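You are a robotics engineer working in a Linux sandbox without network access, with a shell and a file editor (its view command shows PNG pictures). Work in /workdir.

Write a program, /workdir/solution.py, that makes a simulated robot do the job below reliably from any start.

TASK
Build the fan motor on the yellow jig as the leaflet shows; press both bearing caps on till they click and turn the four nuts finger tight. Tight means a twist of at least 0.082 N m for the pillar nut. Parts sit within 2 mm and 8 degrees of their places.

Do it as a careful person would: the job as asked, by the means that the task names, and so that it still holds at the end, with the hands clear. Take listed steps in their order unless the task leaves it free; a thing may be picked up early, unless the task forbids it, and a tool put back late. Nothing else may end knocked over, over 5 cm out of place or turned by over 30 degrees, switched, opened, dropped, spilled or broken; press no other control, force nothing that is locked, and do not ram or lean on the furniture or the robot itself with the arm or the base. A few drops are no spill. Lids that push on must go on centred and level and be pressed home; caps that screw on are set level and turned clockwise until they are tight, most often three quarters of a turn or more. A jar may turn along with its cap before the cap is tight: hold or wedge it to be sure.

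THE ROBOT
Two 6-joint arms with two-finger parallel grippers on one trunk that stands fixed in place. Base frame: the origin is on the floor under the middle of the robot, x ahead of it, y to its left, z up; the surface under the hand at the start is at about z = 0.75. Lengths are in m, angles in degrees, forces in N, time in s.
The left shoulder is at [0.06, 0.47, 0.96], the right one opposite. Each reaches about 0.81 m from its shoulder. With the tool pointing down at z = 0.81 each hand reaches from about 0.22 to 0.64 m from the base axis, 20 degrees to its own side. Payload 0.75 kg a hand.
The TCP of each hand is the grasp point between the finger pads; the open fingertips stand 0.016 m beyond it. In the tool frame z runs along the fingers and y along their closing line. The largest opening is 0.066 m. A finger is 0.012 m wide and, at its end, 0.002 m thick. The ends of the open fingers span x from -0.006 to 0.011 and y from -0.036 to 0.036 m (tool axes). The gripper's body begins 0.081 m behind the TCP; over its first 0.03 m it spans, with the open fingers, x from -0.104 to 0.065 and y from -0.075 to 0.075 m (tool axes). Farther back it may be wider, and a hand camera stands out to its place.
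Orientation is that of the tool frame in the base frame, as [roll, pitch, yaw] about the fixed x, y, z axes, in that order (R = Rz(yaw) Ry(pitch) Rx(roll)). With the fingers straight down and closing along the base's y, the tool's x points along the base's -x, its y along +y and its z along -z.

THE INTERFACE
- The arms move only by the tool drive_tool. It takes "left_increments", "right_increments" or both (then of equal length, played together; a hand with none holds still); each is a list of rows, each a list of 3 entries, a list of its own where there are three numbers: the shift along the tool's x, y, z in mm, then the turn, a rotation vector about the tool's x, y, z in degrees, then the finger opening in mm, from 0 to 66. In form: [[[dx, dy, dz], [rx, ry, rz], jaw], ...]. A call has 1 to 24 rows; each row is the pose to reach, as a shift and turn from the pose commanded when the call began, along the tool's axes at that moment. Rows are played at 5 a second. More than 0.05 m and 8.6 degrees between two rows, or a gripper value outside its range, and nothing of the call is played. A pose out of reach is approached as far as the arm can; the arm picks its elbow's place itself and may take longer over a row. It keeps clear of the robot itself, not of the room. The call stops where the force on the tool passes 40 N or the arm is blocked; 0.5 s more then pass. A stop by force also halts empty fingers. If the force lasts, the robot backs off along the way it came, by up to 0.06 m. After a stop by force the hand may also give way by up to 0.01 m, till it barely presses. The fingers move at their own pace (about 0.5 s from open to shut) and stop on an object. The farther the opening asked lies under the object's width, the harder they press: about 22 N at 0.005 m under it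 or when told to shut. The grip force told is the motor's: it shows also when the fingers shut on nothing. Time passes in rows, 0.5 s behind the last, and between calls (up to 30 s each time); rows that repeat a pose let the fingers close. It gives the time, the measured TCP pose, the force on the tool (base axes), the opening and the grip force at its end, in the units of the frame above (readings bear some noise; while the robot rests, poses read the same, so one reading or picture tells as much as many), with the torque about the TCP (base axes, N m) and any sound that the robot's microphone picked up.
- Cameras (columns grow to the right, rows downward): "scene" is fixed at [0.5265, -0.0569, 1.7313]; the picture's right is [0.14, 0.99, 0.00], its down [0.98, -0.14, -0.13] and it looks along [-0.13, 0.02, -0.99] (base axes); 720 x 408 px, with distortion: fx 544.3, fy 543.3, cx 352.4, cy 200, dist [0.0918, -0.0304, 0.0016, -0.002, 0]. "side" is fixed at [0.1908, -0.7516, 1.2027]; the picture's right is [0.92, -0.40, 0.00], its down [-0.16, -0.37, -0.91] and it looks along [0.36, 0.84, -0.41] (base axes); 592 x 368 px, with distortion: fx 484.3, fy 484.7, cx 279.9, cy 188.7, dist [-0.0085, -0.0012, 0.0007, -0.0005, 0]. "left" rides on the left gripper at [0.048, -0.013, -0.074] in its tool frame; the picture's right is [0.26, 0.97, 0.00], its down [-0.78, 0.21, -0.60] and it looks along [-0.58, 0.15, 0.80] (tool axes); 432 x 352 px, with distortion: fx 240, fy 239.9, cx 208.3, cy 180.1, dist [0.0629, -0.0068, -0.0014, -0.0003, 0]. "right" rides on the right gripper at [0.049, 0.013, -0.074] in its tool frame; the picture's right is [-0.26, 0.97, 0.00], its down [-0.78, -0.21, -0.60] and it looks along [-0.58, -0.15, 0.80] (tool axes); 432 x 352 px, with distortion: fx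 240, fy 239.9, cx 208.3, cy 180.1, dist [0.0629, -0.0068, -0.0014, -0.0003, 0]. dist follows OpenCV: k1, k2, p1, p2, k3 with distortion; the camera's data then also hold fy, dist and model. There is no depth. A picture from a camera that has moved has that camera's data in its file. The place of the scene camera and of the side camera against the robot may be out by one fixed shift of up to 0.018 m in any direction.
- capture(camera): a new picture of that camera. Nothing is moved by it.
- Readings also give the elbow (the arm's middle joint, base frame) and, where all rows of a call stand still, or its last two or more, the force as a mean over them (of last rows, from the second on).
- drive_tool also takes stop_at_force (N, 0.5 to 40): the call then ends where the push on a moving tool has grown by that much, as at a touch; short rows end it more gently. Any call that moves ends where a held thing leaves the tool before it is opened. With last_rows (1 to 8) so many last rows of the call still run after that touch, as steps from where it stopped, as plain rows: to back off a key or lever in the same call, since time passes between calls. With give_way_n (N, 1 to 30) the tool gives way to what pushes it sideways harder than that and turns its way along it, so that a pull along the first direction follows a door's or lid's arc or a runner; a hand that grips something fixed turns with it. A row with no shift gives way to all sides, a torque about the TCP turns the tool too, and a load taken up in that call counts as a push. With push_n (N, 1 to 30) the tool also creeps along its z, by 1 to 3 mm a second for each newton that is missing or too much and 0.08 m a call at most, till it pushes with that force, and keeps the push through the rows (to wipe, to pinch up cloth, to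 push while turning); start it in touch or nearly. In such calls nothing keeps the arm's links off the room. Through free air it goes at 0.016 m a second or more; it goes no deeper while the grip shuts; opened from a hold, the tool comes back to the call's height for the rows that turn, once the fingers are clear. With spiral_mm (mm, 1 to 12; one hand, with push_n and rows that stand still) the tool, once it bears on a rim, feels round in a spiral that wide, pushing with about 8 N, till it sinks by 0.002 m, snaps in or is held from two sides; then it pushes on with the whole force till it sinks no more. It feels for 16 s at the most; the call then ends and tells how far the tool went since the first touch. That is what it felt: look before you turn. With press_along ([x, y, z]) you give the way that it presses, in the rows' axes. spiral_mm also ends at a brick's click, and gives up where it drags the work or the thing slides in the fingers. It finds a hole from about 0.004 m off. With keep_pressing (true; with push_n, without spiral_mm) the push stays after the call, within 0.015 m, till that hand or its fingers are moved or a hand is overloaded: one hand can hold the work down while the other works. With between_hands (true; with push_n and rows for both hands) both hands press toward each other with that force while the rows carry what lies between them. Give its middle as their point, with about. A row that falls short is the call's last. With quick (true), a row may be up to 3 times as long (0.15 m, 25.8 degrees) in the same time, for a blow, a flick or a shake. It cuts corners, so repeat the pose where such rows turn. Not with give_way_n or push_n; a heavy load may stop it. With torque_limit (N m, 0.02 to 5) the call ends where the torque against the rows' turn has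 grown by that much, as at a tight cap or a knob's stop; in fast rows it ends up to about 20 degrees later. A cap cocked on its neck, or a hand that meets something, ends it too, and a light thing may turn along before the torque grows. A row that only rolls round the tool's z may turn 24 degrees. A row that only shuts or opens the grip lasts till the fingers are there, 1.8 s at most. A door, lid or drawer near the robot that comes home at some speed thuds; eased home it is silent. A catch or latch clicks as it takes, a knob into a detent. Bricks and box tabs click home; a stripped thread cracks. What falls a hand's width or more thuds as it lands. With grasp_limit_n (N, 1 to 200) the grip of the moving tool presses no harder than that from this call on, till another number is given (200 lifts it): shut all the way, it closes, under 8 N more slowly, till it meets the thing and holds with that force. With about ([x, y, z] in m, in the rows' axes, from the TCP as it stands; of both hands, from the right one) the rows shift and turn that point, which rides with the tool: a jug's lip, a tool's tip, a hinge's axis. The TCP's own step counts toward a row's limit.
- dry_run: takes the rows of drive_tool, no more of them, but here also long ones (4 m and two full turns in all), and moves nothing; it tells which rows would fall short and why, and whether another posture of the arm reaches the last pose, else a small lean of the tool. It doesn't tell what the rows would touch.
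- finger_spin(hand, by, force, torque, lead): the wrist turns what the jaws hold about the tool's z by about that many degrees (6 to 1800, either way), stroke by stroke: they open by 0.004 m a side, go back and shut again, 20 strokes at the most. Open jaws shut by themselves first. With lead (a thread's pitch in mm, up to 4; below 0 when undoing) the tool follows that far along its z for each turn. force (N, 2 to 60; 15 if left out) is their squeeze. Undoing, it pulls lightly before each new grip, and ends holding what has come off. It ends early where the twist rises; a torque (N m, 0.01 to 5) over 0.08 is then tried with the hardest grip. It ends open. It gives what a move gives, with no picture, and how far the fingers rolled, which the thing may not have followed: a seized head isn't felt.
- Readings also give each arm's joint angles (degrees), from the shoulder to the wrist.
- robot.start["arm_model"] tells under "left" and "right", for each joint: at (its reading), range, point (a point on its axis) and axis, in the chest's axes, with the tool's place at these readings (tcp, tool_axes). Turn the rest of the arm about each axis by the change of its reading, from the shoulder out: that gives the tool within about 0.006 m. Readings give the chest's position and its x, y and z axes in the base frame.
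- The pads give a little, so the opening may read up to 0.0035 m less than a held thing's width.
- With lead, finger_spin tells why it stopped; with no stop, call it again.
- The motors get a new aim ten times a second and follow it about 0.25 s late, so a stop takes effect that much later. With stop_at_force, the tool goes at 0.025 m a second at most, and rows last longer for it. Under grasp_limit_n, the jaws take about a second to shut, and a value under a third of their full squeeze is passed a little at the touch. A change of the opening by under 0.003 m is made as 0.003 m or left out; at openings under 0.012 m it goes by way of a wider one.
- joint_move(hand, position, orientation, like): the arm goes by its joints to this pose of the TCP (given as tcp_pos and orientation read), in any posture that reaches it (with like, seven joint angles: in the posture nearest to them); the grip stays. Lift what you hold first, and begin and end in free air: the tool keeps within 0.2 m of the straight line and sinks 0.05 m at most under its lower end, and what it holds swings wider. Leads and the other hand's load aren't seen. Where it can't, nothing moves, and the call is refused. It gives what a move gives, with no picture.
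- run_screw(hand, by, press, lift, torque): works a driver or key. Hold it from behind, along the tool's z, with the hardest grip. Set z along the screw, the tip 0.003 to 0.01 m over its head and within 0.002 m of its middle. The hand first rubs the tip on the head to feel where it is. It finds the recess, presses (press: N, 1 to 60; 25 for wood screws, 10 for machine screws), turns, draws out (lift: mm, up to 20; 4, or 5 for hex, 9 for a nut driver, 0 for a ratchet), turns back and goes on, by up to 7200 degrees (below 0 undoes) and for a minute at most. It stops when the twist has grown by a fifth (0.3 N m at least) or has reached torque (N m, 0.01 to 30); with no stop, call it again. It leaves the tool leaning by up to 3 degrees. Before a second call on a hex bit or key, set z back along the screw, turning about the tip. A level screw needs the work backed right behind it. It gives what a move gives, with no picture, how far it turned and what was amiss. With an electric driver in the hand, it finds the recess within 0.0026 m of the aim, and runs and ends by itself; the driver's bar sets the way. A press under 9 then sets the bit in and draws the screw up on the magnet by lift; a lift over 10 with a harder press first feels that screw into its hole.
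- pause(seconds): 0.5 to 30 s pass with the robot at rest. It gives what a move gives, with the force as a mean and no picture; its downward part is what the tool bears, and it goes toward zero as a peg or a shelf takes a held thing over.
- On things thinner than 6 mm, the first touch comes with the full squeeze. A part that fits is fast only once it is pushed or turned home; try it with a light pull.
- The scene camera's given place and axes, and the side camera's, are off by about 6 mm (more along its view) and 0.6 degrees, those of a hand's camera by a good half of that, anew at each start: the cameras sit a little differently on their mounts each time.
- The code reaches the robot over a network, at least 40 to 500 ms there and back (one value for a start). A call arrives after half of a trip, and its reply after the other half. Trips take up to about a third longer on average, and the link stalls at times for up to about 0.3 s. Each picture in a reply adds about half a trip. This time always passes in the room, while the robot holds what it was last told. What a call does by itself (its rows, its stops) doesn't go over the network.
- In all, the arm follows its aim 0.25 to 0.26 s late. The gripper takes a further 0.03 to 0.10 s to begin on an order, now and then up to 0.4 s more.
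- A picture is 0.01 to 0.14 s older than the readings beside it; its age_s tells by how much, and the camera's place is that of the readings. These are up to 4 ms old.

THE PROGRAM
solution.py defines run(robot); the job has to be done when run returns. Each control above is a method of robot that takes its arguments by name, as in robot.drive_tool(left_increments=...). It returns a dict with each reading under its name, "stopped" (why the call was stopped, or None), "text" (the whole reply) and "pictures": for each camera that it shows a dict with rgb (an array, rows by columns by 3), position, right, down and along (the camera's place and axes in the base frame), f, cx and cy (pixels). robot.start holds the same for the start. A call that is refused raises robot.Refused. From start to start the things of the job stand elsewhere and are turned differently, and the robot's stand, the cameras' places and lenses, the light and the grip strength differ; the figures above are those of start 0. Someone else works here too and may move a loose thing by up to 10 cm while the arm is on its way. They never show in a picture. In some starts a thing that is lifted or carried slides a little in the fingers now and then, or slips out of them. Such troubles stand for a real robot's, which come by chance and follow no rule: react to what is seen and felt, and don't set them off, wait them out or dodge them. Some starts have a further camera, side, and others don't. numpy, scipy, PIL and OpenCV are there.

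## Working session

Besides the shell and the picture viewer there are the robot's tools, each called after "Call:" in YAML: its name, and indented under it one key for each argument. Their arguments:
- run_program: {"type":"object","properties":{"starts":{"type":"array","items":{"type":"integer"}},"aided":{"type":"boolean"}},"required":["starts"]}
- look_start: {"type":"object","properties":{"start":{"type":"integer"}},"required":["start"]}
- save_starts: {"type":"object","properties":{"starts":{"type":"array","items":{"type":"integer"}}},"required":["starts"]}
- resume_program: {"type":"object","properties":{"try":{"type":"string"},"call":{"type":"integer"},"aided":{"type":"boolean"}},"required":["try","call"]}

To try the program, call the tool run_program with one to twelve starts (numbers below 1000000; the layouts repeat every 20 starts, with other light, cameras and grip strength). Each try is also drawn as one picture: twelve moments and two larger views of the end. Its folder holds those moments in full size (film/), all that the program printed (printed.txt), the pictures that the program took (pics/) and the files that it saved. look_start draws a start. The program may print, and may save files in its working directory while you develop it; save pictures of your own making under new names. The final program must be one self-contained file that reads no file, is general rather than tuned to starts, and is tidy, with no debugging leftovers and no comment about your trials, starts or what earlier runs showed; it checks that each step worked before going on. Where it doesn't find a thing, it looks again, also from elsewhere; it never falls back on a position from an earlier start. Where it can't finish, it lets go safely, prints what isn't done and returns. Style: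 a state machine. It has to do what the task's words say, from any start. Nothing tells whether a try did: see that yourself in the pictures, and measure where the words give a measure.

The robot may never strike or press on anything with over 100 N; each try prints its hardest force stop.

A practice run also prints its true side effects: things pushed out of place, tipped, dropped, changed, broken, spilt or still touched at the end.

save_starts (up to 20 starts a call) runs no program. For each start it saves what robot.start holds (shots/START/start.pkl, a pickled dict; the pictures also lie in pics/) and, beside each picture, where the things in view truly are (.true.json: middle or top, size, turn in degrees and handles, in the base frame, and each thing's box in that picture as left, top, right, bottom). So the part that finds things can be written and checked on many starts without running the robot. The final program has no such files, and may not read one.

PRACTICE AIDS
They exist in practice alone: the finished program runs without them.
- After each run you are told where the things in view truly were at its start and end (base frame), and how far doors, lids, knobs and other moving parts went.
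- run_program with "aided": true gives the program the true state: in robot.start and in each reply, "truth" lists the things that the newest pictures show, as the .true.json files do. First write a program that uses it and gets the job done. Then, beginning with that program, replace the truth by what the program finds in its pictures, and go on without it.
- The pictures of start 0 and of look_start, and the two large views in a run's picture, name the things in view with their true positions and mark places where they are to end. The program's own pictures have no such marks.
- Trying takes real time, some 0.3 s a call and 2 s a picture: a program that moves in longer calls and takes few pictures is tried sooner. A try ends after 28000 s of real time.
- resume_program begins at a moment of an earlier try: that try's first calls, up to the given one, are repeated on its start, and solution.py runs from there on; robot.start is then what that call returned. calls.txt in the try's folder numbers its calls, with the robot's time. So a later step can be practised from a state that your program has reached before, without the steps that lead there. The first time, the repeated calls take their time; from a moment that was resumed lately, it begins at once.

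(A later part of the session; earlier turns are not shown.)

```bash
cd /workdir; cat src/e_plan.py src/f_map.py
```

```text
# ---- The leaflet's steps, and choosing how to hold the hands for them ----

class Step(NamedTuple):
    """A step of the leaflet: the hand that is liked for it, the tool's tilts, the grip (its height on the part and
    its place across the finger), the part's width, and the stages (a guide, the height where the part meets it, and
    how well it has to be centred). The part is lowered to low, comes to rest at rest, and sits at this place of the
    jig. Heights are those of the part's underside over the mat."""
    name: str
    hand: str
    tilts: tuple
    grip: tuple
    width: float
    stages: tuple
    low: float
    rest: float
    at: tuple = (0, 0)


RODS, SHAFT = ('jig', ROD_TOP, .55), 139.5
ROD_ORDER = [(ROD_PITCH * x, ROD_PITCH * y) for x, y in ((1, 1), (1, -1), (-1, 1), (-1, -1))]
STEPS = [
    Step('rear bell', 'right', (22, 28, 35), (10, 5.9), 58.1, (RODS,), 21.5, 23.8),
    Step('bush', 'left', (37, 40), (7.2, 7.8), 14.5, (('rear bell', 28, .7),), 25.5, 27.5),
    Step('felt', 'left', (37, 40), (5.8, 7.8), 22.8, (('bush', 38, .5),), 29, 30.4),
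    Step('cap', 'left', (37, 40), (10, 7), 29.4, (('rear bell', 37.2, .55),), 28.7, 29.4),
    Step('stator', 'right', (49, 45), (11, 5.9), 58.1, (RODS,), 41.3, 43.2),
    Step('armature', 'left', (48, 44), (66, 5.9), 7.1, (('rear bell', 72, .5),), 40, 42.6),
    Step('spacer', 'left', (41, 45), (7, 7), 15, (('armature', SHAFT, .5),), 64, 65),
    Step('front bell', 'right', (28, 35), (10, 5.9), 58.1, (('armature', SHAFT - 16, .8), RODS), 61, 63.3),
    Step('bush', 'right', (28, 35, 41), (5, 7), 14.5, (('armature', SHAFT, .4),), 81.3, 83.6),
    Step('felt', 'right', (28, 35, 41), (4, 7), 22.8, (('armature', SHAFT, 1.5), ('bush', 94.2, .5)), 83, 85.9),
    Step('cap', 'right', (28, 35, 41), (7, 7), 29.4, (('armature', SHAFT, .8), ('bush', 93, .55)), 86.3, 85),
    *[Step('washer', 'right', (22, 28, 34, 40), (-.5, 7.5), 12.8, (RODS,), 88, 83.6, at) for at in ROD_ORDER],
    *[Step('nut', 'right', (25, 30, 35, 40, 45, 50), (13, 5.9), 12.2, (RODS,), 90.2, 86.6, at) for at in ROD_ORDER],
]
TIP, LEAST_TURN = 16.1, 20
OPEN_HAND = cKDTree(hand_skin(OPEN))
HAND_SKETCH = OPEN_HAND.data[np.unique((OPEN_HAND.data // 14).astype(int), axis=0, return_index=True)[1]]


def apart(one, other):
    """The least distance between two hands at these poses, up to 60 mm."""
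    (R, p), (A, b) = one, other
    if np.linalg.norm(p - b) > 520:
        return 60.
    return min(OPEN_HAND.query((HAND_SKETCH @ R.T + p - b) @ A, distance_upper_bound=60)[0].min(), 60.)


def ease(q):
    """How well the arm moves at these joint angles: 1 is at ease, below 0 it is too near a limit or a singularity."""
    return min(1, (q[2] - 33) / 14, (q[4] - 14) / 14, (122 - q[4]) / 10, (66 - q[1]) / 4,
               (165 - abs(q[3])) / 20, (165 - abs(q[5])) / 20)


def grasp_pose(step, point, heading, tilt):
    """The tool's pose with the fingertips on a step's part that stands at a point."""
    R = attitude(heading, tilt)
    return R, point + step.grip[0] * UP - R @ [step.grip[1], 0, TIP]


def rate_grasp(arm, step, point, heading, tilt, hands, bodies, ups):
    """How good a grasp is for the arm and for the fingers' room, also some way above: 1 at best, below 0 bad."""
    R, p = grasp_pose(step, point, heading, tilt)
    score = min(ease(arm.joints(R, p + up * UP)) for up in (ups[0], ups[-1]))
    for hand, up in product(hands, ups):
        if score > -.3:
            score = min(score, (clearance(R, p + up * UP, hand, bodies, 6) + 1) / 6)
    return score


def best_heading(arm, step, point, yaw, tilt, gaps, bodies, ups):
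    """The best of the headings from which an arm can hold a part at a point, with its score."""
    ahead, period = bearing(point - arm.shoulder), KINDS[step.name].period
    headings = ahead + wrap(yaw + np.arange(0, 360, period or 5) - ahead)
    hands = [hand_skin(min(gap, OPEN)) for gap in gaps]
    liked = 0 if period == 90 else ahead
    return max((rate_grasp(arm, step, point, h, tilt, hands, bodies, ups) - abs(h - liked) / 400, h)
               for h in headings if abs(h - ahead) < 75)


def rate_turns(arm, step, point, tilt, bodies):
    """Headings round a nut, 5 degrees apart, and how good each is for an arm."""
    hands = [hand_skin(gap) for gap in (step.width - 1, step.width + 8)]
    headings = bearing(point - arm.shoulder) + np.arange(-80, 81, 5)
    return headings, [rate_grasp(arm, step, point, h, tilt, hands, bodies, (-1, 6)) for h in headings]


def best_start(arm, step, point, tilt, bodies):
    """The best heading from which an arm can give a nut its first turn, with its score."""
    (headings, rates), n = rate_turns(arm, step, point, tilt, bodies), LEAST_TURN // 5
    return max((min(rates[k - n:k + 1]) + rates[k] / 10, headings[k]) for k in range(n, len(rates)))


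def first_turn(arm, step, point, tilt, heading, bodies):
    """How far an arm turns a nut from a heading before it first lets go."""
    headings, rates = rate_turns(arm, step, point, tilt, bodies)
    blocked = headings[(headings < heading - LEAST_TURN - 2.5) & (np.array(rates) < .3)]
    return min(heading - blocked.max(initial=headings[0]) - 5, 60)


def widest_stroke(arm, step, point, tilt, bodies):
    """The widest clockwise sweep of headings over which an arm can turn a nut: its span and its first heading.
    Since the shutting fingers square the nut, more than a whole number of flats gains nothing."""
    best, span = (0, 0), -5
    for heading, rate in zip(*rate_turns(arm, step, point, tilt, bodies)):
        span = span + 5 if rate > .3 else -5
        best = max(best, (span, heading))
    span = min(best[0], 120 if best[0] >= 120 else 60)
    return span, best[1] - (best[0] - span) / 2


def upright(part, heading, yaw):
    """The tool's axes that hold a part upright, at about this heading and, if the part is square, at this yaw."""
    up = part.R[:, 2]
    y = unit(np.array([0, 1., 0]) - up * up[1])
    R = Rz(heading) @ np.array([np.cross(y, up), y, up])
    return Rz(wrap(yaw - bearing(R @ part.R[:, 0]), 90)) @ R if KINDS[part.name].period == 90 else R


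def vantage(arm, point, heading, tilt, height=235):
    """The pose from which a hand's camera, at this height over a point, sees it clear of the fingers."""
    R = attitude(heading, tilt)
    ray = R @ arm.mount.R @ [0, -.3, 1]
    return R, point + ray * height / ray[2] - R @ arm.mount.p


def lookout(arm, parts, worker, bodies):
    """A pose from which a hand's camera sees some parts from the side while the other hand goes through its poses."""
    X = np.concatenate([patch_points(part) for part in parts])
    X[:, 2] += max(0, parts[0].shape.slabs[:, 6].min() - KINDS[parts[0].name].patch[2])
    point, eye, (A, b) = X.mean(0), arm.mount.p, worker[0]
    across = unit((point - A @ eye - b)[:2])
    choices = []
    for heading, tilt, away, dip in product(bearing(point - arm.shoulder) + np.arange(-50, 51, 10),
                                            (15, 25, 35, 45, 55), (140, 160, 185, 220), (0, 12, 22)):
        R = attitude(heading, tilt)
        ray = R @ arm.mount.R @ [0, -np.sin(np.radians(dip)), np.cos(np.radians(dip))]
        choices.append((away / 60 + 2 * abs(unit(ray[:2]) @ across) + abs(ray[2] + .5) * 2 + dip / 60,
                        R, point - ray * away - R @ eye))
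    best, screens = (np.inf, None, None), bodies + fingers(Frame(A, b), 2 * KINDS[parts[0].name].radius)
    for cost, R, p in sorted(choices, key=lambda c: c[0]):
        if (cost < best[0] and ease(arm.joints(R, p)) > .2 and all(apart((R, p), pose) > 28 for pose in worker)
                and clearance(R, p, OPEN_HAND.data, bodies) > 20):
            hidden = 1 - unhidden(X, R @ eye + p, screens + fingers(Frame(R, p), OPEN)).mean()
            best = min(best, (cost + 3 * hidden, R, p), key=lambda c: c[0])
    return best[1:] if best[1] is not None else None
# ---- Finding the things on the bench ----

TABLE_HEIGHT, TRAY_HEIGHT = 750., 8.
CELL = 2.
GRID = np.stack(np.meshgrid(np.arange(220, 760, CELL), np.arange(-520, 520, CELL), indexing='ij'), -1)


def tints(view):
    """Each pixel's colour against the mat's, which is the commonest blue of the first picture of a camera."""
    if not hasattr(view, 'tint'):
        c = np.log(view.img + 8) @ np.float32([[1 / 3, 1, -.5], [1 / 3, 0, 1], [1 / 3, -1, -.5]])
        owner = getattr(view, 'arm', view)
        if not hasattr(owner, 'mat_colour'):
            owner.mat_colour = np.median(c[c[..., 1] < np.percentile(c[..., 1], 2) + .15], axis=0)
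        view.tint = c - owner.mat_colour
    return view.tint


def likeness(view, colour):
    """How near each pixel is to a colour, from 0 to 1."""
    if colour not in view.likenesses:
        d = (tints(view) - np.float32(colour)) / np.float32([.45, .14 + .16 * colour[1], .04 + .03 * colour[1]])
        view.likenesses[colour] = np.exp(-.5 * (d * d).sum(2))
    return view.likenesses[colour]


def from_above(view, image, z):
    """A picture as it would lie on the grid at this height; 0 where the camera doesn't see."""
    C = view.local(np.dstack([GRID, np.full(GRID.shape[:2], z)]))
    return view.sample(image, view.pixels(C)) * (C[..., 2] > 30)


def ring_mean(plan, r0, r1):
    n = int(r1 / CELL) + 1
    r = np.hypot(*np.mgrid[-n:n + 1, -n:n + 1]) * CELL
    kernel = np.clip(np.minimum(r - r0, r1 - r) / CELL + .8, 0, 1)
    return cv2.filter2D(plan, -1, kernel / kernel.sum())


def peaks(score, radius, least, most):
    """The places of the highest maxima of a score on the grid."""
    size = 2 * int(radius / CELL) + 1
    cells = np.argwhere((score == cv2.dilate(score, np.ones((size, size)))) & (score > least))
    return [GRID[i, j] for i, j in sorted(cells, key=lambda c: -score[c[0], c[1]])[:most]]


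def guess_jig(view):
    """Roughly where a view shows a yellow block with blue around it."""
    z, jig = TABLE_HEIGHT + TRAY_HEIGHT, KINDS['jig']
    yellow = ring_mean(from_above(view, likeness(view, jig.colour), z + JIG_TOP / 3), 0, 50)
    blue = ring_mean(from_above(view, likeness(view, (0, 0, 0)), z), 70, 100)
    return [np.r_[xy, z] for xy in peaks(yellow * np.minimum(blue * 4, 1), 60, .2, 1)]


def patch_points(body):
    r0, r1, z = KINDS[body.name].patch
    R, p = body.world()
    r, a = np.meshgrid(np.sqrt(np.linspace(r0 ** 2, r1 ** 2, 4)), np.arange(16) * np.pi / 8)
    return np.c_[(r * np.cos(a)).ravel(), (r * np.sin(a)).ravel(), np.full(r.size, z)] @ R.T + p


def resemblance(views, body, things):
    """How well the pictures bear a body out: the shares of its edges and its colour, and the edge pixels in view."""
    others = [b for b in things if b is not body]
    edges, colour, X = np.zeros(2), [], patch_points(body)
    for view in views:
        share, length = Edges(view, [body], others).seek(1.5).agreement()
        edges += share * length, length
        uv = view.project(X)
        uv = uv[view.inside(uv) & view.clear(X, others)]
        if len(uv):
            colour += list(view.sample(likeness(view, KINDS[body.name].colour), uv))
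    return edges[0] / max(edges[1], 1), np.mean(colour) if colour else 0., edges[1]


def credit(views, body, things):
    """From 0 to 1: how sure it is that the pictures show this body."""
    edges, colour, length = resemblance(views, body, things)
    return edges * min(colour / .4, 1) ** .7 * min(length / 50, 1)


def stand_loose(body, shift):
    """Let a fit slide and turn a part on its floor."""
    return body.loosen((shift, shift, .01), (.01, .01, 3 * shift if KINDS[body.name].period else .01))


def try_out(view, name, p, things, shift, lean=.01):
    """The body of a kind, near a place and turned any way, that fits a view best."""
    period, bodies = KINDS[name].period, []
    for yaw in np.arange(0, period or 1, 22.5):
        body = make(name, p, Rz(yaw)).loosen(shift, (lean, lean, 10 if period else .01))
        search([(view, [body])], body, things, tries=80 if lean < 1 else 400)
        found = fit([(view, [body])], [body], things, spans=(2.5, 1.5))[0]
        bodies.append((np.prod(found.agreement()) / (found.agreement()[1] + 30), body))
    return max(bodies, key=lambda b: b[0])[1].fix()


def make(name, p, R=None):
    return Body(KINDS[name].shape, R, p, name=name)


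class Bench:
    """What is known of the mat, the jig and the parts."""

    def __init__(self, p):
        self.jig = Body(KINDS['jig'].shape, p=p, name='jig')
        self.things, self.stands = [self.jig], []
        self.mat = Frame(p=p)
        self.mat_half = np.zeros(2)

    def outline(self, views):
        """Find the mat's rectangle: the blue that reaches the jig."""
        z = self.jig.p[2]
        blue = np.any([from_above(v, likeness(v, (0, 0, 0)), z) > .45 for v in views], axis=0)
        labels = cv2.connectedComponents(cv2.morphologyEx(np.uint8(blue), cv2.MORPH_OPEN, np.ones((4, 4))))[1]
        near = np.bincount(labels[np.linalg.norm(GRID - self.jig.p[:2], axis=2) < 110])
        mat = np.isin(labels, 1 + np.nonzero(near[1:] > 60)[0])
        if mat.any():
            centre, size, turn = cv2.minAreaRect(np.float32(GRID[mat]))
            self.mat = Frame(Rz(wrap(turn, 90)), (*centre, z))
            self.mat_half = np.roll(size, int(round((turn - wrap(turn, 90)) / 90))) / 2

    def off_mat(self, xy):
        """How far these places lie outside the mat; below 0 on it."""
        return (np.abs((xy - self.mat.p[:2]) @ self.mat.R[:2, :2]) - self.mat_half).max(-1)

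    def floor(self, xy):
        return self.jig.p[2] - TRAY_HEIGHT * (self.off_mat(xy) > 0)

    def anchor(self, views, jigs):
        """Fix the jig between the places where the hands' views have it, and the views against it."""
        self.jig.p = np.r_[np.mean([jig.p[:2] for jig in jigs], axis=0), self.jig.p[2]]
        self.jig.R = Rz(wrap(bearing(jigs[0].R[:, 0]), 90))
        for view, jig in zip(views, jigs):
            turn = self.jig.R @ Rz(90 * round((bearing(jig.R[:, 0]) - bearing(self.jig.R[:, 0])) / 90)) @ jig.R.T
            view.tool.R, view.tool.p = turn @ view.tool.R, turn @ (view.tool.p - jig.p) + self.jig.p
        self.jig.loosen((40, 40, 5), (.01, .01, 20))
        fit([(view, [self.jig]) for view in views], [self.jig] + [view.tool for view in views], spans=(3, 3, 2, 1.5))
        self.jig.fix()

    def built(self):
        return [b for b in self.things if self.jig in b.chain()]

    def loose(self, name=None):
        return [b for b in self.things if b.parent is None and b is not self.jig and name in (None, b.name)]

    def obstacles(self, but=None):
        return [b for b in self.built() + self.loose() + self.stands if b is not but]

    def shaken(self):
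        """The jig, freed for a fit as far as work on it may have moved it."""
        return self.jig.loosen((1.2, 1.2, .01), (.01, .01, 1.5))

    def drop(self, body):
        self.things = [b for b in self.things if b is not body]

    def forget(self, views, least):
        """Drop the loose parts that aren't where these views should show them."""
        for body in self.loose():
            if resemblance(views, body, self.things)[2] > 40 and credit(views, body, self.things) < least:
                self.drop(body)

    def notice_gaps(self, views):
        """Drop the loose parts in whose place these views show the bare mat."""
        for body, view in product(self.loose(), views):
            X = patch_points(body)
            if body in self.things and view.inside(view.project(X)).all() and view.local(X)[:, 2].min() > 30:
                bare = view.sample(likeness(view, (0, 0, 0)), view.project(X))
                if np.mean(bare > .5) > .7 and resemblance([view], body, self.things)[0] < .3:
                    print(f'a {body.name} has been moved')
                    self.drop(body)

    def missing(self):
        return [name for name, kind in KINDS.items() if sum(b.name == name for b in self.things) < kind.count]

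    def berths(self, name, astray):
        """Where a part may be: its floor, the height of its underside, and the region of the grid.
        One that has gone astray may stand anywhere on the mat, on the table or on a large thing."""
        z, off = self.jig.p[2], self.off_mat(GRID)
        floors = [(z, off < 0)] * bool(KINDS[name].stand)
        floors.append((z - TRAY_HEIGHT, (off > 12) & (GRID[..., 0] < self.mat.p[0] + 40)))
        for body in self.things:
            if KINDS[body.name].period == 90 and KINDS[name].period != 90:
                (R, p), slab = body.world(), body.shape.slabs[0]
                floors.append((p[2] + slab[6], np.abs((GRID - p[:2]) @ R[:2, :2]).max(2) < slab[2]))
        others = [(floor, floor + FOOT.get(name, 0), region) for floor, region in floors]
        return [(z, z + KINDS[name].stand, off < 0)] + (others if astray and name != 'armature' else [])

    def hints(self, view, name, floor, z, region):
        """The vacant places where a view shows the colour of a kind."""
        kind = KINDS[name]
        r0, r1, height = kind.patch
        plan = from_above(view, likeness(view, kind.colour), z + height)
        score = ring_mean(plan, r0, r1) - .7 * ring_mean(plan, kind.radius + 4, kind.radius + 10)
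        score = cv2.GaussianBlur(score, (0, 0), 1.2) * region
        places = [np.r_[xy, z] for xy in peaks(score, kind.radius * 1.5, .1, 14)]
        return [p for p in places if self.vacant(view, make(name, p), floor)][:kind.count + 2]

    def discover(self, views, names, astray=False):
        """Add the parts of these kinds that some views show and that aren't known yet."""
        guesses = []
        for name in names:
            for berth in self.berths(name, astray):
                sure = []
                for view in views:
                    for hint in self.hints(view, name, *berth):
                        if any(np.linalg.norm(p - hint) < 12 for p in sure):
                            continue
                        body = try_out(view, name, hint, self.things, (4.5, 4.5, .01))
                        if credit([view], body, self.things) > .25:
                            fit([(v, [body]) for v in views], [stand_loose(body, 3)], self.things, spans=(2.5, 1.5))
                            guesses.append((credit(views, body.fix(), self.things), body, view, berth[0]))
                            sure += [body.p] if guesses[-1][0] > .55 else []
        for score, body, view, floor in sorted(guesses, key=lambda g: -g[0]):
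            if score > .42 and body.name in self.missing() and self.vacant(view, body, floor):
                self.things.append(body)
                if body.name == 'armature':
                    self.stands.append(Body(ARMATURE_BLOCK, p=np.r_[body.p[:2], floor]))

    def vacant(self, view, body, floor):
        """Whether nothing that is known accounts for the place where a view shows this body over a floor."""
        X = patch_points(body)
        rays = X - view.frame.world()[1]
        behind = X + rays * (np.maximum(X[:, 2:] - floor - .5, 0) / np.maximum(-rays[:, 2:], 20))
        return view.clear(behind, self.things).mean() > .6 and view.inside(view.project(X)).mean() > .6

    def adjust(self, views):
        """Fit the loose parts and some views together."""
        bodies = [stand_loose(b, 3) for b in self.loose()]
        fit([(v, self.things) for v in views], bodies + [v.tool for v in views], spans=(3, 2.5, 2, 1.5))
        for b in bodies:
            b.fix()

    def complete(self, views, astray=False):
        """Look for the missing parts, the large ones first."""
        for least in (10, 0, 0):
            self.discover(views, [name for name in self.missing() if KINDS[name].radius > least], astray)
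```

```bash
cd /workdir; for s in 141 142 143 144 145 146 147 148 149 150 151 152; do echo "== $s"; cat runs/056_start$s/printed.txt | cut -c1-150 | head -30; done
```

```text
== 141
a bush has been moved
pick, step 2: the bush is not where it was
fit, step 8: the right arm stopped short: stopped in row 6 (right hand): the held thing left the tool; the commanded pose is now the measured one
check, step 8: the front bell is not seen in its place
not done: nothing
END 1115 2367.4 done 19
== 142
not done: nothing
END 1225 2294.0 done 19
== 143
fit, step 8: the right arm stopped short: stopped in row 7 (right hand): the held thing left the tool; the commanded pose is now the measured one
check, step 8: the front bell is not seen in its place
fit, step 8: the right arm stopped short: stopped in row 6 (right hand): the held thing left the tool; the commanded pose is now the measured one
check, step 10: the felt is not seen in its place
find, step 10: no felt is to be seen
find, step 10: no felt is to be seen
not done: felt, cap, washer, washer, washer, washer, nut, nut, nut, nut
END 500 1013.6 done 9
== 144
thread, step 18: the right arm stopped short: None
run_down, step 18: the right arm stopped short: None
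recover, step 18: the left arm stopped short: None
recover, step 18: the left arm stopped short: None
recover, step 18: the left arm stopped short: None
recover, step 18: the left arm stopped short: None
recover, step 18: the left arm stopped short: None
check, step 18: the nut is not seen on its rod
not done: nut, nut
END 960 1807.0 done 17
== 145
not done: nothing
END 1113 2132.9 done 19
== 146
a cap has been moved
pick, step 11: the cap is not where it was
not done: nothing
END 1140 2281.9 done 19
== 147
check, step 12: the washer is not seen in its place
find, step 15: no washer is to be seen
find, step 15: no washer is to be seen
not done: washer, nut, nut, nut, nut
END 686 1028.6 done 14
== 148
not done: nothing
END 1203 2148.1 done 19
== 149
a nut has been moved
pick, step 18: the nut is not where it was
not done: nothing
END 1213 2463.7 done 19
== 150
not done: nothing
END 1172 2562.5 done 19
== 151
a spacer has been moved
pick, step 7: the spacer is not where it was
not done: nothing
END 1169 2203.8 done 19
== 152
a cap has been moved
pick, step 4: the cap is not where it was
tighten, step 17: the right arm stopped short: None
check, step 17: the nut is not seen on its rod
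fit, step 17: the nut does not go on
fit, step 17: the nut does not go on
fit, step 17: the nut does not go on
fit, step 17: the nut does not go on
fit, step 17: the nut does not go on
fit, step 17: the nut does not go on
not done: nut, nut, nut
END 1389 2137.9 done 16
```

```bash
cd /workdir; cat dev/brief.py; cat dev/nuts.py; cat dev/rp.py; cat mont.py; ls runs/056_start143 | head; ls dev
```

```text
"""compact view of a log: brief.py run [from [to]]"""
import sys,re,glob
def short(l):
    l=l.strip(); l=re.sub(r'\s+',' ',l); l=l.replace('[ ','[').replace(' ]',']').replace('-0. ','0 ').replace('-0.]','0]'); l=re.sub(r'(\d)\.([ \]])',r'\1\2',l)
    return l.replace('moved ','mv').replace('sur ','').replace(' see ',' ')
if __name__=='__main__':
  a=int(sys.argv[2]) if len(sys.argv)>2 else 0; b=int(sys.argv[3]) if len(sys.argv)>3 else 1e9; n=0
  for l in open(glob.glob('/workdir/runs/'+sys.argv[1].replace('_','_start')+'/log.txt')[0]):
    m=re.match(r'\s*(!! )?(\d+) ',l); n=int(m.group(2)) if m else n
    if a<=n<=b: print(short(l)[:230])
import glob,re,sys
for f in sorted(sum([glob.glob('runs/%s*/log.txt'%r) for r in sys.argv[1:]],[])):
    print(f.split('/')[1]); out=''; on=False
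    for l in open(f):
        m=re.match(r'(\d+) t=\d+ (\w+) (\d+) nut',l)
        if m:
            on=True
            if m.group(2)=='CHOOSE': print(out) if out else 0; out=' %s@%s'%(m.group(3),m.group(1))
            if m.group(2)=='RECOVER': out+=' REC'
        if not on: continue
        m=re.search(r'release at ([\d.]+)',l)
        if m: out+=' rel'+m.group(1)+':'
        m=re.search(r'nut height ([\d.]+)',l)
        if m: out+=' %.1f'%(float(m.group(1))-80)
        if 'wiggled' in l: out+=' wg'
        if 'left the tool' in l and '!!' in l: out+='!'
        m=re.search(r'wrench (\w).*(True|False)',l)
        if m: out+=' '+m.group(2)[0]
    print(out)
"""offline replay of pictures"""
import sys,pickle,re,json,glob; sys.path.insert(0,'/workdir/dev')
from wrap import *
import wrap as W
W.log=print
def pics(d):
    calls=[l.split() for l in open(d+'/calls.txt')]
    caps=[int(c[0]) for c in calls if c[-1]=='capture']; F=[f for f in sorted(glob.glob(d+'/pics/*.json'),key=lambda f:int(f.split('/')[-1].split('_')[0])) if '/000_' not in f]
    return dict(zip(caps,F)) if len(caps)==len(F) else dict(zip(caps[::-1],F[::-1]))
def load(f):
    p=json.load(open(f)); p['rgb']=cv2.imread(f[:-4]+'png')[...,::-1].copy(); return p
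class Rep:
    Refused=RuntimeError
    def __init__(s,d,n): s.P=pics(d); s.n=n; s.clock=0
    def capture(s,camera):
        s.n+=1; assert camera in s.P[s.n],(s.n,s.P[s.n]); p=load(s.P[s.n]); a=s.job.arms[camera=='right']
        R=camera_axes(p)@rv(CAMERA_MOUNT[camera][0]).T; a.q=a.inverse(R,np.array(p['position'])*1000-R@CAMERA_MOUNT[camera][1])
        return {'pictures':{camera:p}}
def job(run,st,n):
    d=glob.glob('/workdir/runs/'+run+'*')[0]; j=pickle.load(open(d+'/st/%d.pkl'%st,'rb')); r=Rep(d,n); r.job=j; j.robot=r; j.keep=False
    for a in j.arms: a.robot=r
    for b in j.bench.things: b.shape=KINDS[b.name].shape
    return j
import sys,cv2,numpy as np,glob,os
def mont(files,out,cols=4,scale=1.0):
    ims=[]
    for f in files:
        i=cv2.imread(f) if isinstance(f,str) else f
        if scale!=1: i=cv2.resize(i,None,fx=scale,fy=scale,interpolation=cv2.INTER_CUBIC)
        if isinstance(f,str): cv2.putText(i,os.path.basename(f)[:-4],(3,14),0,0.5,(0,255,255),1)
        ims.append(i)
    h=max(i.shape[0] for i in ims); w=max(i.shape[1] for i in ims)
    rows=(len(ims)+cols-1)//cols
    M=np.zeros((rows*h,cols*w,3),np.uint8)
    for k,i in enumerate(ims): M[k//cols*h:k//cols*h+i.shape[0],k%cols*w:k%cols*w+i.shape[1]]=i
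    cv2.imwrite(out,M)
if __name__=='__main__':
    mont(sys.argv[3:],'v/a.png',int(sys.argv[1]),float(sys.argv[2]))
calls.txt
film
film.png
log.txt
pics
printed.txt
see
solution.py
st
trace.txt
__pycache__
absent.py
arcs.py
arm.py
brief.py
c1.py
c2.py
cal.py
chk.py
core.py
d1.py
d2.py
dbg.py
drop.py
ed.py
f1.py
f2.py
f3.py
f4.py
f5.py
g1.py
g2.pkl
g2.py
g3.pkl
g3.py
g4.pkl
g4.py
g5.py
h1.py
h2.py
hand.py
k1.py
k2.py
k3.py
k4.py
k5.py
k6.py
k7.py
k8.py
kin.py
lab.py
lab_old.py
m1.py
m2.py
m3.py
m4.py
mounts.py
nuts.py
old5
old6
onrod.py
p1.py
p2.py
p3.py
p4.py
p5.py
p6.py
p7.py
poses.pkl
q1.py
q2.py
q3.py
q4.py
q5.py
q6.py
q7.py
q8.py
rp.py
s0.py
s1.py
s2.py
s3.py
s4.py
s5.py
s6.py
tri.py
tug.py
vis.py
wrap.py
```

```bash
cd /workdir; grep -n "front bell" runs/056_start143/log.txt | head -3 | cut -c1-100; python3 dev/brief.py 056_143 295 420
```

```text
4:    map [518.8  -60.62 756.33] -0.9 [535.46 -58.93 756.33] [112.53 304.96] missing ['bush', 'felt'
11:    map [518.8  -60.62 756.33] -0.9 [535.46 -58.93 756.33] [112.53 304.96] missing [] [('front be
163:301 t=587 CHOOSE 7 front bell
295 sink 10.0 [-0.81 0.3 -10.58] F [2.4 -1.1 2.3]
296 release at 65.6 low 64 [0.6 -1.1 1.9]
299 t=587 CHECK 6 spacer
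301 l 0.68/2343 [0.1 0.3 -0.3] 0.1 r 0.81/935 [0.2 0 0] 0.0 | spacer 0.75 0.80 249 mv[-0.7 0.3 0.3] [0 0 0] at [0.8 0.4 65.3] [0 0 -1]
301 t=587 NEXT 6 spacer
>>> step 7 is done: spacer
301 t=587 CHOOSE 7 front bell
plan 0.84 right [471.5 -195.03 756.33] 28 -1 -1 None
301 t=587 PICK 7 front bell
304 r 0.77/1829 [-0.1 -0.8 -0.3] 0.2 | front bell 0.86 0.66 850 mv[-0.4 -0.3 0.3] [0 0 0] at [-47.7 -134.7 0.3] [0 0 89]
307 settle r 3 [0.52 -0.07 0.27]
310 r 0.78/1720 [0.2 0.2 0.1] 0.1 | front bell 0.86 0.54 846 mv[0.3 -0.1 -0.3] [0 0 0] at [-49.3 -133.2 31.6] [0 0 89]
310 t=607 FIT 7 front bell
!! 312 drive_tool stopped in row 7 (right hand): the held thing left the tool; the commanded pose is now the measured one []
>>> fit, step 8: the right arm stopped short: stopped in row 7 (right hand): the held thing left the tool; the commanded pose is now the measured one
313 t=617 RECOVER 7 front bell
313 release at 111.6 low 61 [-0.9 -0.7 -1.4]
316 t=625 CHECK 7 front bell
318 l 0.62/1724 [0 -0.7 0.1] 0.2 r 0.70/1651 [-0.4 0.1 0.3] 0.1 | front bell 0.57 0.00 488 mv[0.2 -0.3 -18] [0 1 0] at [0.2 -0.3 45.3] [0 1 -1]
320 l 0.66/1777 [0 -0.1 -0.1] 0.0 r 0.71/1692 [-0.1 0 0] 0.0 | front bell 0.74 0.00 428 mv[0.8 0.2 -19.7] [0 0 0] at [0.8 0.2 43.6] [0 0 -1]
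>>> check, step 8: the front bell is not seen in its place
320 t=625 RECOVER 7 front bell
321 t=630 CHOOSE 7 front bell
321 t=630 FIND 7 front bell
325 l 0.66/684 [-0.2 0.4 -0.4] 0.3 r 0.79/1558 [0.1 0.1 -0.4] 0.0
328 r 0.66/1713 [0.2 -0.6 -0.1] 0.1
333 l 0.75/467 [0 0.1 0.1] 0.1 r 0.81/1489 [0.2 0.3 0.2] 0.1
336 r 0.66/1691 [-0.4 0 -0.1] 0.1
map [518.8 -60.62 756.33] -0.9 [535.46 -58.93 756.33] [112.53 304.96] missing [] [('cap', 510, -296), ('nut', 615, -322), ('washer', 564, -321), ('washer', 565, -273), ('washer', 565, -225), ('nut', 615, -274), ('nut', 617, -178),
336 t=674 CHOOSE 7 front bell
plan 0.77 right [486.65 -147.11 756.33] 28 91 -1 None
336 t=674 PICK 7 front bell
338 r 0.77/2199 [-0.2 0.2 -0.5] 0.1 | front bell 0.89 0.65 849 mv[0.2 -0.1 0.4] [0 0 0] at [-32 -86.6 0.4] [0 0 90]
341 settle r 3 [-0.05 -0.71 0.4]
344 r 0.75/1922 [0 0 0.1] 0.0 | front bell 0.89 0.61 844 mv[0.3 -0.1 -0.1] [0 0 0] at [-31.6 -88.2 29.4] [0 0 90]
344 t=689 FIT 7 front bell
!! 346 drive_tool stopped in row 6 (right hand): the held thing left the tool; the commanded pose is now the measured one []
>>> fit, step 8: the right arm stopped short: stopped in row 6 (right hand): the held thing left the tool; the commanded pose is now the measured one
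347 t=699 RECOVER 7 front bell
347 release at 104.4 low 61 [-1.2 -0.3 -0.8]
350 t=707 CHECK 7 front bell
352 l 0.56/1559 [0 -0.6 0.1] 0.2 r 0.69/1284 [-0.2 0.1 0] 0.1 | front bell 0.39 0.34 781 mv[0.6 0.3 -0.4] [0 -1 0] at [0.6 0.3 62.9] [0 -1 -1]
352 t=707 NEXT 7 front bell
>>> step 8 is done: front bell
352 t=707 CHOOSE 8 bush
plan 0.76 right [450.1 -275.19 756.33] 28 70 44 None
352 t=707 PICK 8 bush
354 r 0.66/1780 [0.3 -0.8 -0.1] 0.1 | bush 0.66 0.23 182 mv[0 0.2 0] [0 0 0] at [-68.7 -214.3 0] [0 0 0]
357 settle r 3 [-0.08 0.74 0.29]
360 r 0.69/1485 [0 0.2 0.4] 0.1 | bush 0.70 0.12 165 mv[0.4 -0.1 0.2] [0 -1 0] at [-70.2 -213.8 29.1] [1 0 0]
360 t=723 FIT 8 bush
364 l 0.43/1393 [0.1 0 -0.1] 0.1 r 0.54/838 [0.8 1.9 1.1] 0.6 | bush 0.69 0.14 233 mv[0 0 0.5] [0 0 0] at [2.6 1.5 156.6] [-1 0 -26] | armature 0.69 0.00 325 mv[0 0 0] [-1 0 0] at [1.6 0.3 43.5] [0 0 -1]
368 settle r 4 [-0.39 -0.02 -0.24]
370 l 0.43/1388 [0.1 0 0] 0.0 r 0.51/970 [-0.1 -0.3 0] 0.0 | bush 0.64 0.15 230 mv[-0.1 0 -0.3] [0 -1 0] at [1 -0.4 143.1] [1 -1 -26] | armature 0.60 0.00 304 mv[0 0 0] [0 0 0] at [1.5 0.3 43.5] [0 0 -1]
372 settle r 2 [-0.13 -0.33 0.58]
374 l 0.42/1391 [0.1 0 0] 0.0 r 0.53/969 [-0.1 0.1 0] 0.0 | bush 0.67 0.15 230 mv[0 0 0] [0 0 0] at [1.4 -1 143.3] [1 -1 -26] | armature 0.64 0.00 306 mv[-0.1 0 0] [0 0 0] at [1.5 0.3 43.5] [0 0 -1]
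382 settle r 8 [-0.55 0.43 -1.59]
384 l 0.46/1389 [0.1 0 0] 0.0 r 0.51/1004 [0.1 0 0] 0.0 | bush 0.67 0.16 230 mv[0 0 0.1] [0 0 0] at [0.7 -0.5 141.2] [1 -1 -26] | armature 0.70 0.00 290 mv[0 0 0] [0 0 0] at [1.5 0.3 43.5] [0 0 -1]
385 sink 8.7 [0.19 0.18 -7.79] F [-1.3 -1.3 0.5]
386 release at 81.0 low 81.3 [1.8 1.5 1.3]
389 t=771 CHECK 8 bush
391 l 0.45/1358 [0 -0.1 0] 0.0 r 0.58/1178 [-0.1 -0.3 -0.3] 0.1 | bush 0.47 0.25 144 mv[-0.5 0.5 -3.6] [0 0 0] at [1 0.6 80] [0 0 -1]
391 t=771 NEXT 8 bush
>>> step 9 is done: bush
391 t=771 CHOOSE 9 felt
plan 0.88 right [449.43 -328.11 756.33] 28 65 44 None
391 t=771 PICK 9 felt
393 r 0.65/1303 [-0.3 -0.4 -0.1] 0.3 | felt 0.87 0.55 361 mv[0 1.6 0.2] [0 0 0] at [-69.4 -265.9 0.2] [0 0 0]
400 settle r 7 [0.3 -0.33 -0.62]
403 r 0.59/806 [0 -0.4 -0.1] 0.0 | felt 0.57 0.27 302 mv[-0.7 -0.1 0.3] [-1 -1 0] at [-69.9 -264.6 30.3] [1 0 0]
403 t=794 FIT 9 felt
408 l 0.50/1172 [-0.1 -0.4 0.4] 0.2 r 0.50/1053 [0.3 0.6 0.4] 0.1 | felt 0.46 0.05 413 mv[0.1 0.2 0.3] [0 1 0] at [1.5 1.1 155.8] [-1 0 -20] | armature 0.70 0.00 324 mv[0 0 0] [0 0 0] at [1.5 0.3 43.5] [0 0 -1]
410 settle r 2 [0.26 1 -0.05]
412 l 0.52/1158 [0 -0.1 0] 0.0 r 0.48/1144 [-0.1 -0.2 0.1] 0.0 | felt 0.52 0.06 411 mv[0.3 0.3 -0.6] [-1 0 0] at [0.6 0.2 143.3] [-1 0 -21] | armature 0.71 0.00 278 mv[0 0 0] [0 0 0] at [1.5 0.3 43.5] [0 0 -1]
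413 sink 10.8 [-0.68 -1.04 -10.53] F [-0.1 0.1 1]
418 settle r 5 [0.24 0.25 0.15]
420 l 0.47/946 [0 0 -0.1] 0.0 r 0.52/1712 [-0.7 -0.2 -0.4] 0.0 | felt 0.49 0.06 357 mv[0.1 0.1 -0.2] [0 0 0] at [0 0.4 97.7] [0 0 -20] | bush 0.52 0.20 127 mv[-0.1 -0.1 0] [0 0 0] at [0.9 0.5 80] [0 0 -1]
```

```bash
cd /workdir; grep -n "front bell" runs/056_start141/log.txt | head -3 | cut -c1-100; python3 dev/brief.py 056_141 305 440
```

```text
4:    map [511.03 -55.43 755.01] 0.3 [527.47 -52.74 755.01] [112.58 305.48] missing ['front bell'] [
9:    map [511.03 -55.43 755.01] 0.3 [527.47 -52.74 755.01] [112.58 305.48] missing [] [('felt', 445
47:    map [511.03 -55.43 755.01] 0.3 [527.47 -52.74 755.01] [112.58 305.48] missing [] [('felt', 44
306 t=542 CHECK 7 front bell
308 l 0.74/1744 [0.4 0.8 -0.6] 0.1 r 0.67/1599 [-0.5 0.6 1] 0.1 | front bell 0.46 0.00 486 mv[0.3 -1.2 -17.2] [0 1 0] at [0.3 -1.2 46.1] [0 1 0]
310 l 0.78/1887 [0 0 0] 0.0 r 0.70/1758 [0 0 0.2] 0.0 | front bell 0.74 0.00 452 mv[0.8 -0.4 -19.7] [0 0 0] at [0.8 -0.4 43.6] [0 0 0]
>>> check, step 8: the front bell is not seen in its place
310 t=542 RECOVER 7 front bell
311 t=546 CHOOSE 7 front bell
311 t=546 FIND 7 front bell
315 l 0.78/595 [-0.3 -0.2 0.3] 0.1 r 0.74/1456 [0.1 -0.3 0] 0.1
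318 r 0.63/1444 [0.1 -0.4 0.1] 0.1
map [511.03 -55.43 755.01] 0.3 [527.47 -52.74 755.01] [112.58 305.48] missing [] [('felt', 448, -326), ('cap', 507, -291), ('nut', 612, -219), ('nut', 613, -267), ('bush', 447, -272), ('washer', 561, -171), ('nut', 611, -171), ('w
318 t=564 CHOOSE 7 front bell
plan 0.77 right [458.37 -196.08 755.01] 28 92 0 None
318 t=564 PICK 7 front bell
320 r 0.74/2256 [0.4 -0.1 -0.9] 0.2 | front bell 0.88 0.68 805 mv[-0.3 -1 0.6] [0 0 0] at [-53 -141.7 0.6] [0 0 2]
323 settle r 3 [-0.51 -0.22 -0.01]
326 r 0.72/2148 [0.1 0 0.3] 0.1 | front bell 0.85 0.70 865 mv[0.7 -0.1 -0.1] [0 0 0] at [-53.4 -143.3 29.9] [0 0 2]
326 t=577 FIT 7 front bell
331 l 0.76/1902 [0.2 0 -0.4] 0.1 r 0.77/1870 [-0.2 -0.1 -0.3] 0.1 | front bell 0.83 0.31 1145 mv[0.2 0 0.2] [0 0 0] at [0.3 1.1 140.4] [0 0 -90] | jig 0.79 0.22 502 mv[-0.2 -0.7 0] [0 0 0] at [0 0 0] [0 0 0] | armature 0.73 0.00 2
333 settle r 2 [-0.11 0.5 0.33]
335 l 0.76/1709 [0 0 -0.1] 0.0 r 0.71/1825 [0.1 0 0] 0.1 | front bell 0.77 0.31 1143 mv[0 0 -0.1] [0 0 0] at [0.4 0.6 126.4] [0 0 -89] | jig 0.82 0.23 474 mv[-0.1 0 0] [0 0 0] at [0 0 0] [0 0 0] | armature 0.71 0.00 231 mv[0 -0.1 
336 sink 9.9 [0.08 -0.01 -8.01] F [0.2 0.9 1.3]
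339 settle r 3 [0.43 0.09 0]
341 l 0.76/1511 [0 0 0] 0.0 r 0.70/1730 [0 -0.1 0.1] 0.1 | front bell 0.81 0.37 1081 mv[0 0 0] [0 0 0] at [-0.4 0.3 98.8] [0 0 -89] | jig 0.76 0.32 470 mv[0.1 0 0] [0 0 0] at [0 0 0] [0 0 0]
342 sink 10.5 [-0.25 -0.05 -11.21] F [0.1 0.4 1.4]
343 release at 64.0 low 61 [-0.9 1.8 7]
346 t=613 CHECK 7 front bell
348 l 0.78/1603 [0 -0.2 0.2] 0.1 r 0.70/1659 [-0.4 0.1 -0.6] 0.1 | front bell 0.80 0.42 950 mv[0.4 0.8 0.7] [0 0 0] at [0.4 0.8 64] [0 0 0]
348 t=613 NEXT 7 front bell
>>> step 8 is done: front bell
348 t=613 CHOOSE 8 bush
plan 0.78 right [447.01 -271.72 755.01] 28 -20 40 None
348 t=613 PICK 8 bush
350 r 0.75/875 [0.9 -0.1 -0.4] 0.2 | bush 0.61 0.22 201 mv[-0.1 -0.3 0] [0 0 0] at [-64 -215.8 0] [0 0 0]
353 settle r 3 [0.05 -0.23 0.25]
356 r 0.81/606 [-0.1 -0.2 0] 0.0 | bush 0.59 0.10 170 mv[0.9 -0.1 0] [0 -3 0] at [-65.1 -215.1 30.2] [-1 -2 0]
356 t=628 FIT 8 bush
361 l 0.76/1094 [0.1 0 -0.2] 0.1 r 0.68/843 [-0.2 0.5 0.8] 0.1 | bush 0.70 0.13 237 mv[0.4 0 0.1] [0 1 0] at [-1.6 1.6 156.3] [0 1 60] | armature 0.64 0.00 304 mv[0 -0.1 -0.1] [0 0 0] at [0.7 -0.1 41.8] [0 0 0]
363 settle r 2 [0.02 -0.18 0.33]
365 l 0.78/1093 [0 0 0] 0.0 r 0.69/943 [0 -0.2 -0.1] 0.0 | bush 0.72 0.16 245 mv[0.2 0.1 -0.2] [0 1 0] at [0.5 -0.6 143.8] [-1 2 60] | armature 0.69 0.00 300 mv[0 -0.1 0] [0 0 0] at [0.8 -0.2 41.8] [0 0 0]
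367 settle r 2 [0.04 0.23 0.62]
369 l 0.78/1094 [-0.1 0 0] 0.0 r 0.67/921 [0.2 -0.1 0] 0.1 | bush 0.67 0.15 245 mv[0 0 0] [0 0 0] at [1.6 -0.9 143.3] [-1 2 60] | armature 0.61 0.00 302 mv[0 0 0] [0 0 0] at [0.8 -0.2 41.8] [0 0 0]
371 settle r 2 [-0.26 0.27 0.87]
373 l 0.78/1097 [0 0 0] 0.0 r 0.70/926 [0 0.3 0.1] 0.0 | bush 0.70 0.15 250 mv[0.1 0 -0.1] [0 0 0] at [0.3 0.2 143.5] [-1 2 60] | armature 0.72 0.00 298 mv[0 -0.1 0] [0 0 0] at [0.8 -0.3 41.9] [0 0 0]
374 sink 11.0 [0.65 -0.89 -13.21] F [1.5 1.2 1.9]
375 release at 84.0 low 81.3 [-0.8 0.5 5.7]
378 t=661 CHECK 8 bush
380 l 0.76/1055 [-0.2 0.1 -0.2] 0.1 r 0.63/1100 [-0.4 0.2 0] 0.0 | bush 0.65 0.40 121 mv[0 0.3 0.2] [-1 0 0] at [0.8 0.1 83.8] [-1 0 0]
380 t=661 NEXT 8 bush
>>> step 9 is done: bush
380 t=661 CHOOSE 9 felt
plan 0.86 right [447.53 -325.58 755.01] 28 70 40 None
380 t=661 PICK 9 felt
382 r 0.75/1385 [0.5 -0.3 -0.4] 0.2 | felt 0.88 0.66 383 mv[-0.5 1.2 0.1] [0 0 0] at [-63.9 -268.2 0.1] [0 0 0]
385 settle r 3 [-0.25 -0.11 0.42]
388 r 0.60/863 [0.2 -0.1 0.3] 0.1 | felt 0.48 0.24 311 mv[-0.8 -0.1 0] [0 -1 0] at [-66 -267.8 29.8] [1 0 0]
388 t=676 FIT 9 felt
393 l 0.79/1885 [0.1 -0.8 0.6] 0.1 r 0.58/1096 [-1 0.2 0.5] 0.1 | felt 0.61 0.05 446 mv[0.4 0.2 0.2] [-1 0 0] at [-0.6 -0.9 156] [-2 1 -30] | armature 0.70 0.00 267 mv[0 0 0.1] [0 0 0] at [0.7 -0.3 42] [0 0 0]
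395 settle r 2 [0.43 -0.96 -0.29]
397 l 0.76/1834 [0.2 0 0] 0.0 r 0.54/1144 [0 -0.2 -0.1] 0.0 | felt 0.52 0.05 390 mv[0 0 -0.1] [0 0 0] at [0.4 -0.8 143.1] [-1 1 -30] | armature 0.64 0.00 235 mv[0 0.1 0] [0 0 0] at [0.7 -0.2 42] [0 0 0]
398 sink 10.6 [-0.34 -0.5 -11.78] F [-0.3 0.2 2.2]
401 settle r 3 [0.44 -0.08 0.36]
403 l 0.73/1734 [0 0 0.1] 0.0 r 0.57/1535 [0.5 0.2 -0.4] 0.7 | felt 0.44 0.05 332 mv[0.1 0.2 -0.5] [-1 -1 0] at [0.9 -0.1 98.1] [0 1 -30] | bush 0.62 0.29 119 mv[0.1 0 0] [0 0 0] at [0.9 0.1 83.9] [0 0 0]
404 sink 10.9 [0 0.92 -11.92] F [-0.2 -0.2 1.5]
405 release at 85.4 low 83 [-2.2 -2.2 3.8]
408 t=709 CHECK 9 felt
410 l 0.75/1853 [-0.1 -0.1 -0.2] 0.0 r 0.66/1253 [-0.8 0.8 -0.1] 0.2 | felt 0.76 0.49 370 mv[0.2 0.3 0.8] [0 -1 0] at [1 0.4 86.7] [0 -1 0]
410 t=709 NEXT 9 felt
>>> step 10 is done: felt
410 t=709 CHOOSE 10 cap
plan 0.78 right [507.07 -291.44 755.01] 28 -20 45 None
410 t=709 PICK 10 cap
412 r 0.68/855 [0.2 -0.3 -0.3] 0.2 | cap 0.66 0.70 418 mv[-0.3 0.6 0] [0 0 0] at [-4.1 -234.6 0] [0 0 0]
415 settle r 3 [-0.02 0.02 0.57]
418 r 0.77/674 [0 0.3 0] 0.1 | cap 0.82 0.65 348 mv[-0.4 -0.1 0.1] [0 -2 0] at [-4.5 -234 30.2] [-1 -1 0]
418 t=724 FIT 10 cap
423 l 0.73/1206 [-0.1 -0.1 -0.2] 0.1 r 0.66/1150 [0.4 -0.4 0.6] 0.1 | cap 0.64 0.38 500 mv[0.3 0 -0.4] [-1 1 0] at [-0.7 -0.4 157] [1 2 65] | armature 0.79 0.00 279 mv[0 0 -0.1] [0 0 0] at [0.7 -0.2 41.9] [-1 0 0]
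425 settle r 2 [0.22 -0.21 0.22]
427 l 0.74/1206 [0 0 -0.1] 0.0 r 0.63/1279 [0.1 -0.3 0] 0.0 | cap 0.71 0.43 507 mv[0 0 0.1] [0 0 0] at [0.5 0.5 143.6] [1 2 65] | armature 0.75 0.00 237 mv[0 0 0] [0 0 0] at [0.7 -0.2 41.9] [-1 0 0]
428 sink 11.1 [0.55 -0.64 -10.69] F [0.9 0.4 1.8]
431 settle r 3 [0.37 -0.02 0.71]
433 l 0.76/912 [-0.2 0 -0.1] 0.0 r 0.59/1470 [0 0.2 0.1] 0.1 | cap 0.64 0.45 470 mv[0.2 0 -0.4] [0 0 0] at [0.6 0.2 97.3] [1 1 65] | bush 0.00 0.00 0 mv[0 0 0] [0 0 0] at [0.9 0.1 83.9] [0 0 0]
434 sink 11.0 [-1.34 0.59 -11.44] F [-2.4 -0.7 1.4]
434 release at 85.9 low 86.3 [-2.4 -0.7 1.4]
437 t=755 CHECK 10 cap
439 l 0.71/983 [0.3 0 0] 0.0 r 0.70/1084 [-0.3 0.3 -0.2] 0.1 | cap 0.62 0.77 455 mv[-1 0.7 0.6] [1 2 0] at [-0.1 0.8 85.6] [1 2 0]
439 t=755 PRESS 10 cap
```

```bash
cd /workdir; cat dev/chk.py; cat dev/absent.py; python3 dev/chk.py 2>&1 | tail -30 | cut -c1-250
```

```text
import glob,re,sys,collections,numpy as np
D=collections.defaultdict(list)
for f in sorted(sum([glob.glob('runs/%s_start*/log.txt'%r) for r in sys.argv[1:]],[])):
    L=open(f).read().split('\n')
    for i,l in enumerate(L):
        m=re.match(r'\d+ t=\d+ CHECK (\d+)',l)
        if m:
            for k in L[i+1:i+4]:
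                n=re.search(r'\| ([a-z ]+) ([\d.]+) ([\d.]+) (\d+) moved \[(.*?)\] \[(.*?)\] at \[(.*?)\]',k)
                if n: D[int(m.group(1)),n.group(1)].append([float(n.group(j)) for j in(2,3,4)]+[float(n.group(7).split()[2])]); break
for k in sorted(D):
    a=np.array(D[k]); print(k,len(a),'e',np.percentile(a[:,0],[0,10,50]).round(2),'c',np.percentile(a[:,1],[0,10,50]).round(2),'len',np.percentile(a[:,2],[0,50]),'z',np.percentile(a[:,3],[0,10,50,90,100]).round(1))
import sys; sys.path.insert(0,'/workdir/dev')
from rp import *
import collections
W.log=lambda *a:None
D=collections.defaultdict(list)
for run in sys.argv[1:]:
    d=glob.glob('/workdir/runs/'+run+'*')[0]
    for l in open(d+'/log.txt'):
        m=re.match(r'(\d+) t=\d+ CHECK (\d+)',l)
        if not m: continue
        n=int(m.group(1)); j=job(run,n,n); j.__class__=Job
        try: j.check()
        except Trouble as t: continue
        j.done+=1; st=j.step; b=j.bench
        if st.name=='nut' or not b.loose(st.name): continue
        part=b.loose(st.name)[0]; j.robot.n=n
        seat, square = j.seat(st.rest), KINDS[st.name].period == 90
        part.R, part.p = b.jig.R.copy(), seat.copy()
        views = j.see(j.arms, part.loosen((1.2, 1.2, 4 if square else 2), (2.5, 2.5, 2 if square else .01)))
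        off=part.p-seat
        D[j.done,st.name].append('%.2f/%.2f/%.0f'%(*resemblance(views,part,b.things)[:2],off[2]))
for k in sorted(D): print(k,*D[k])
```

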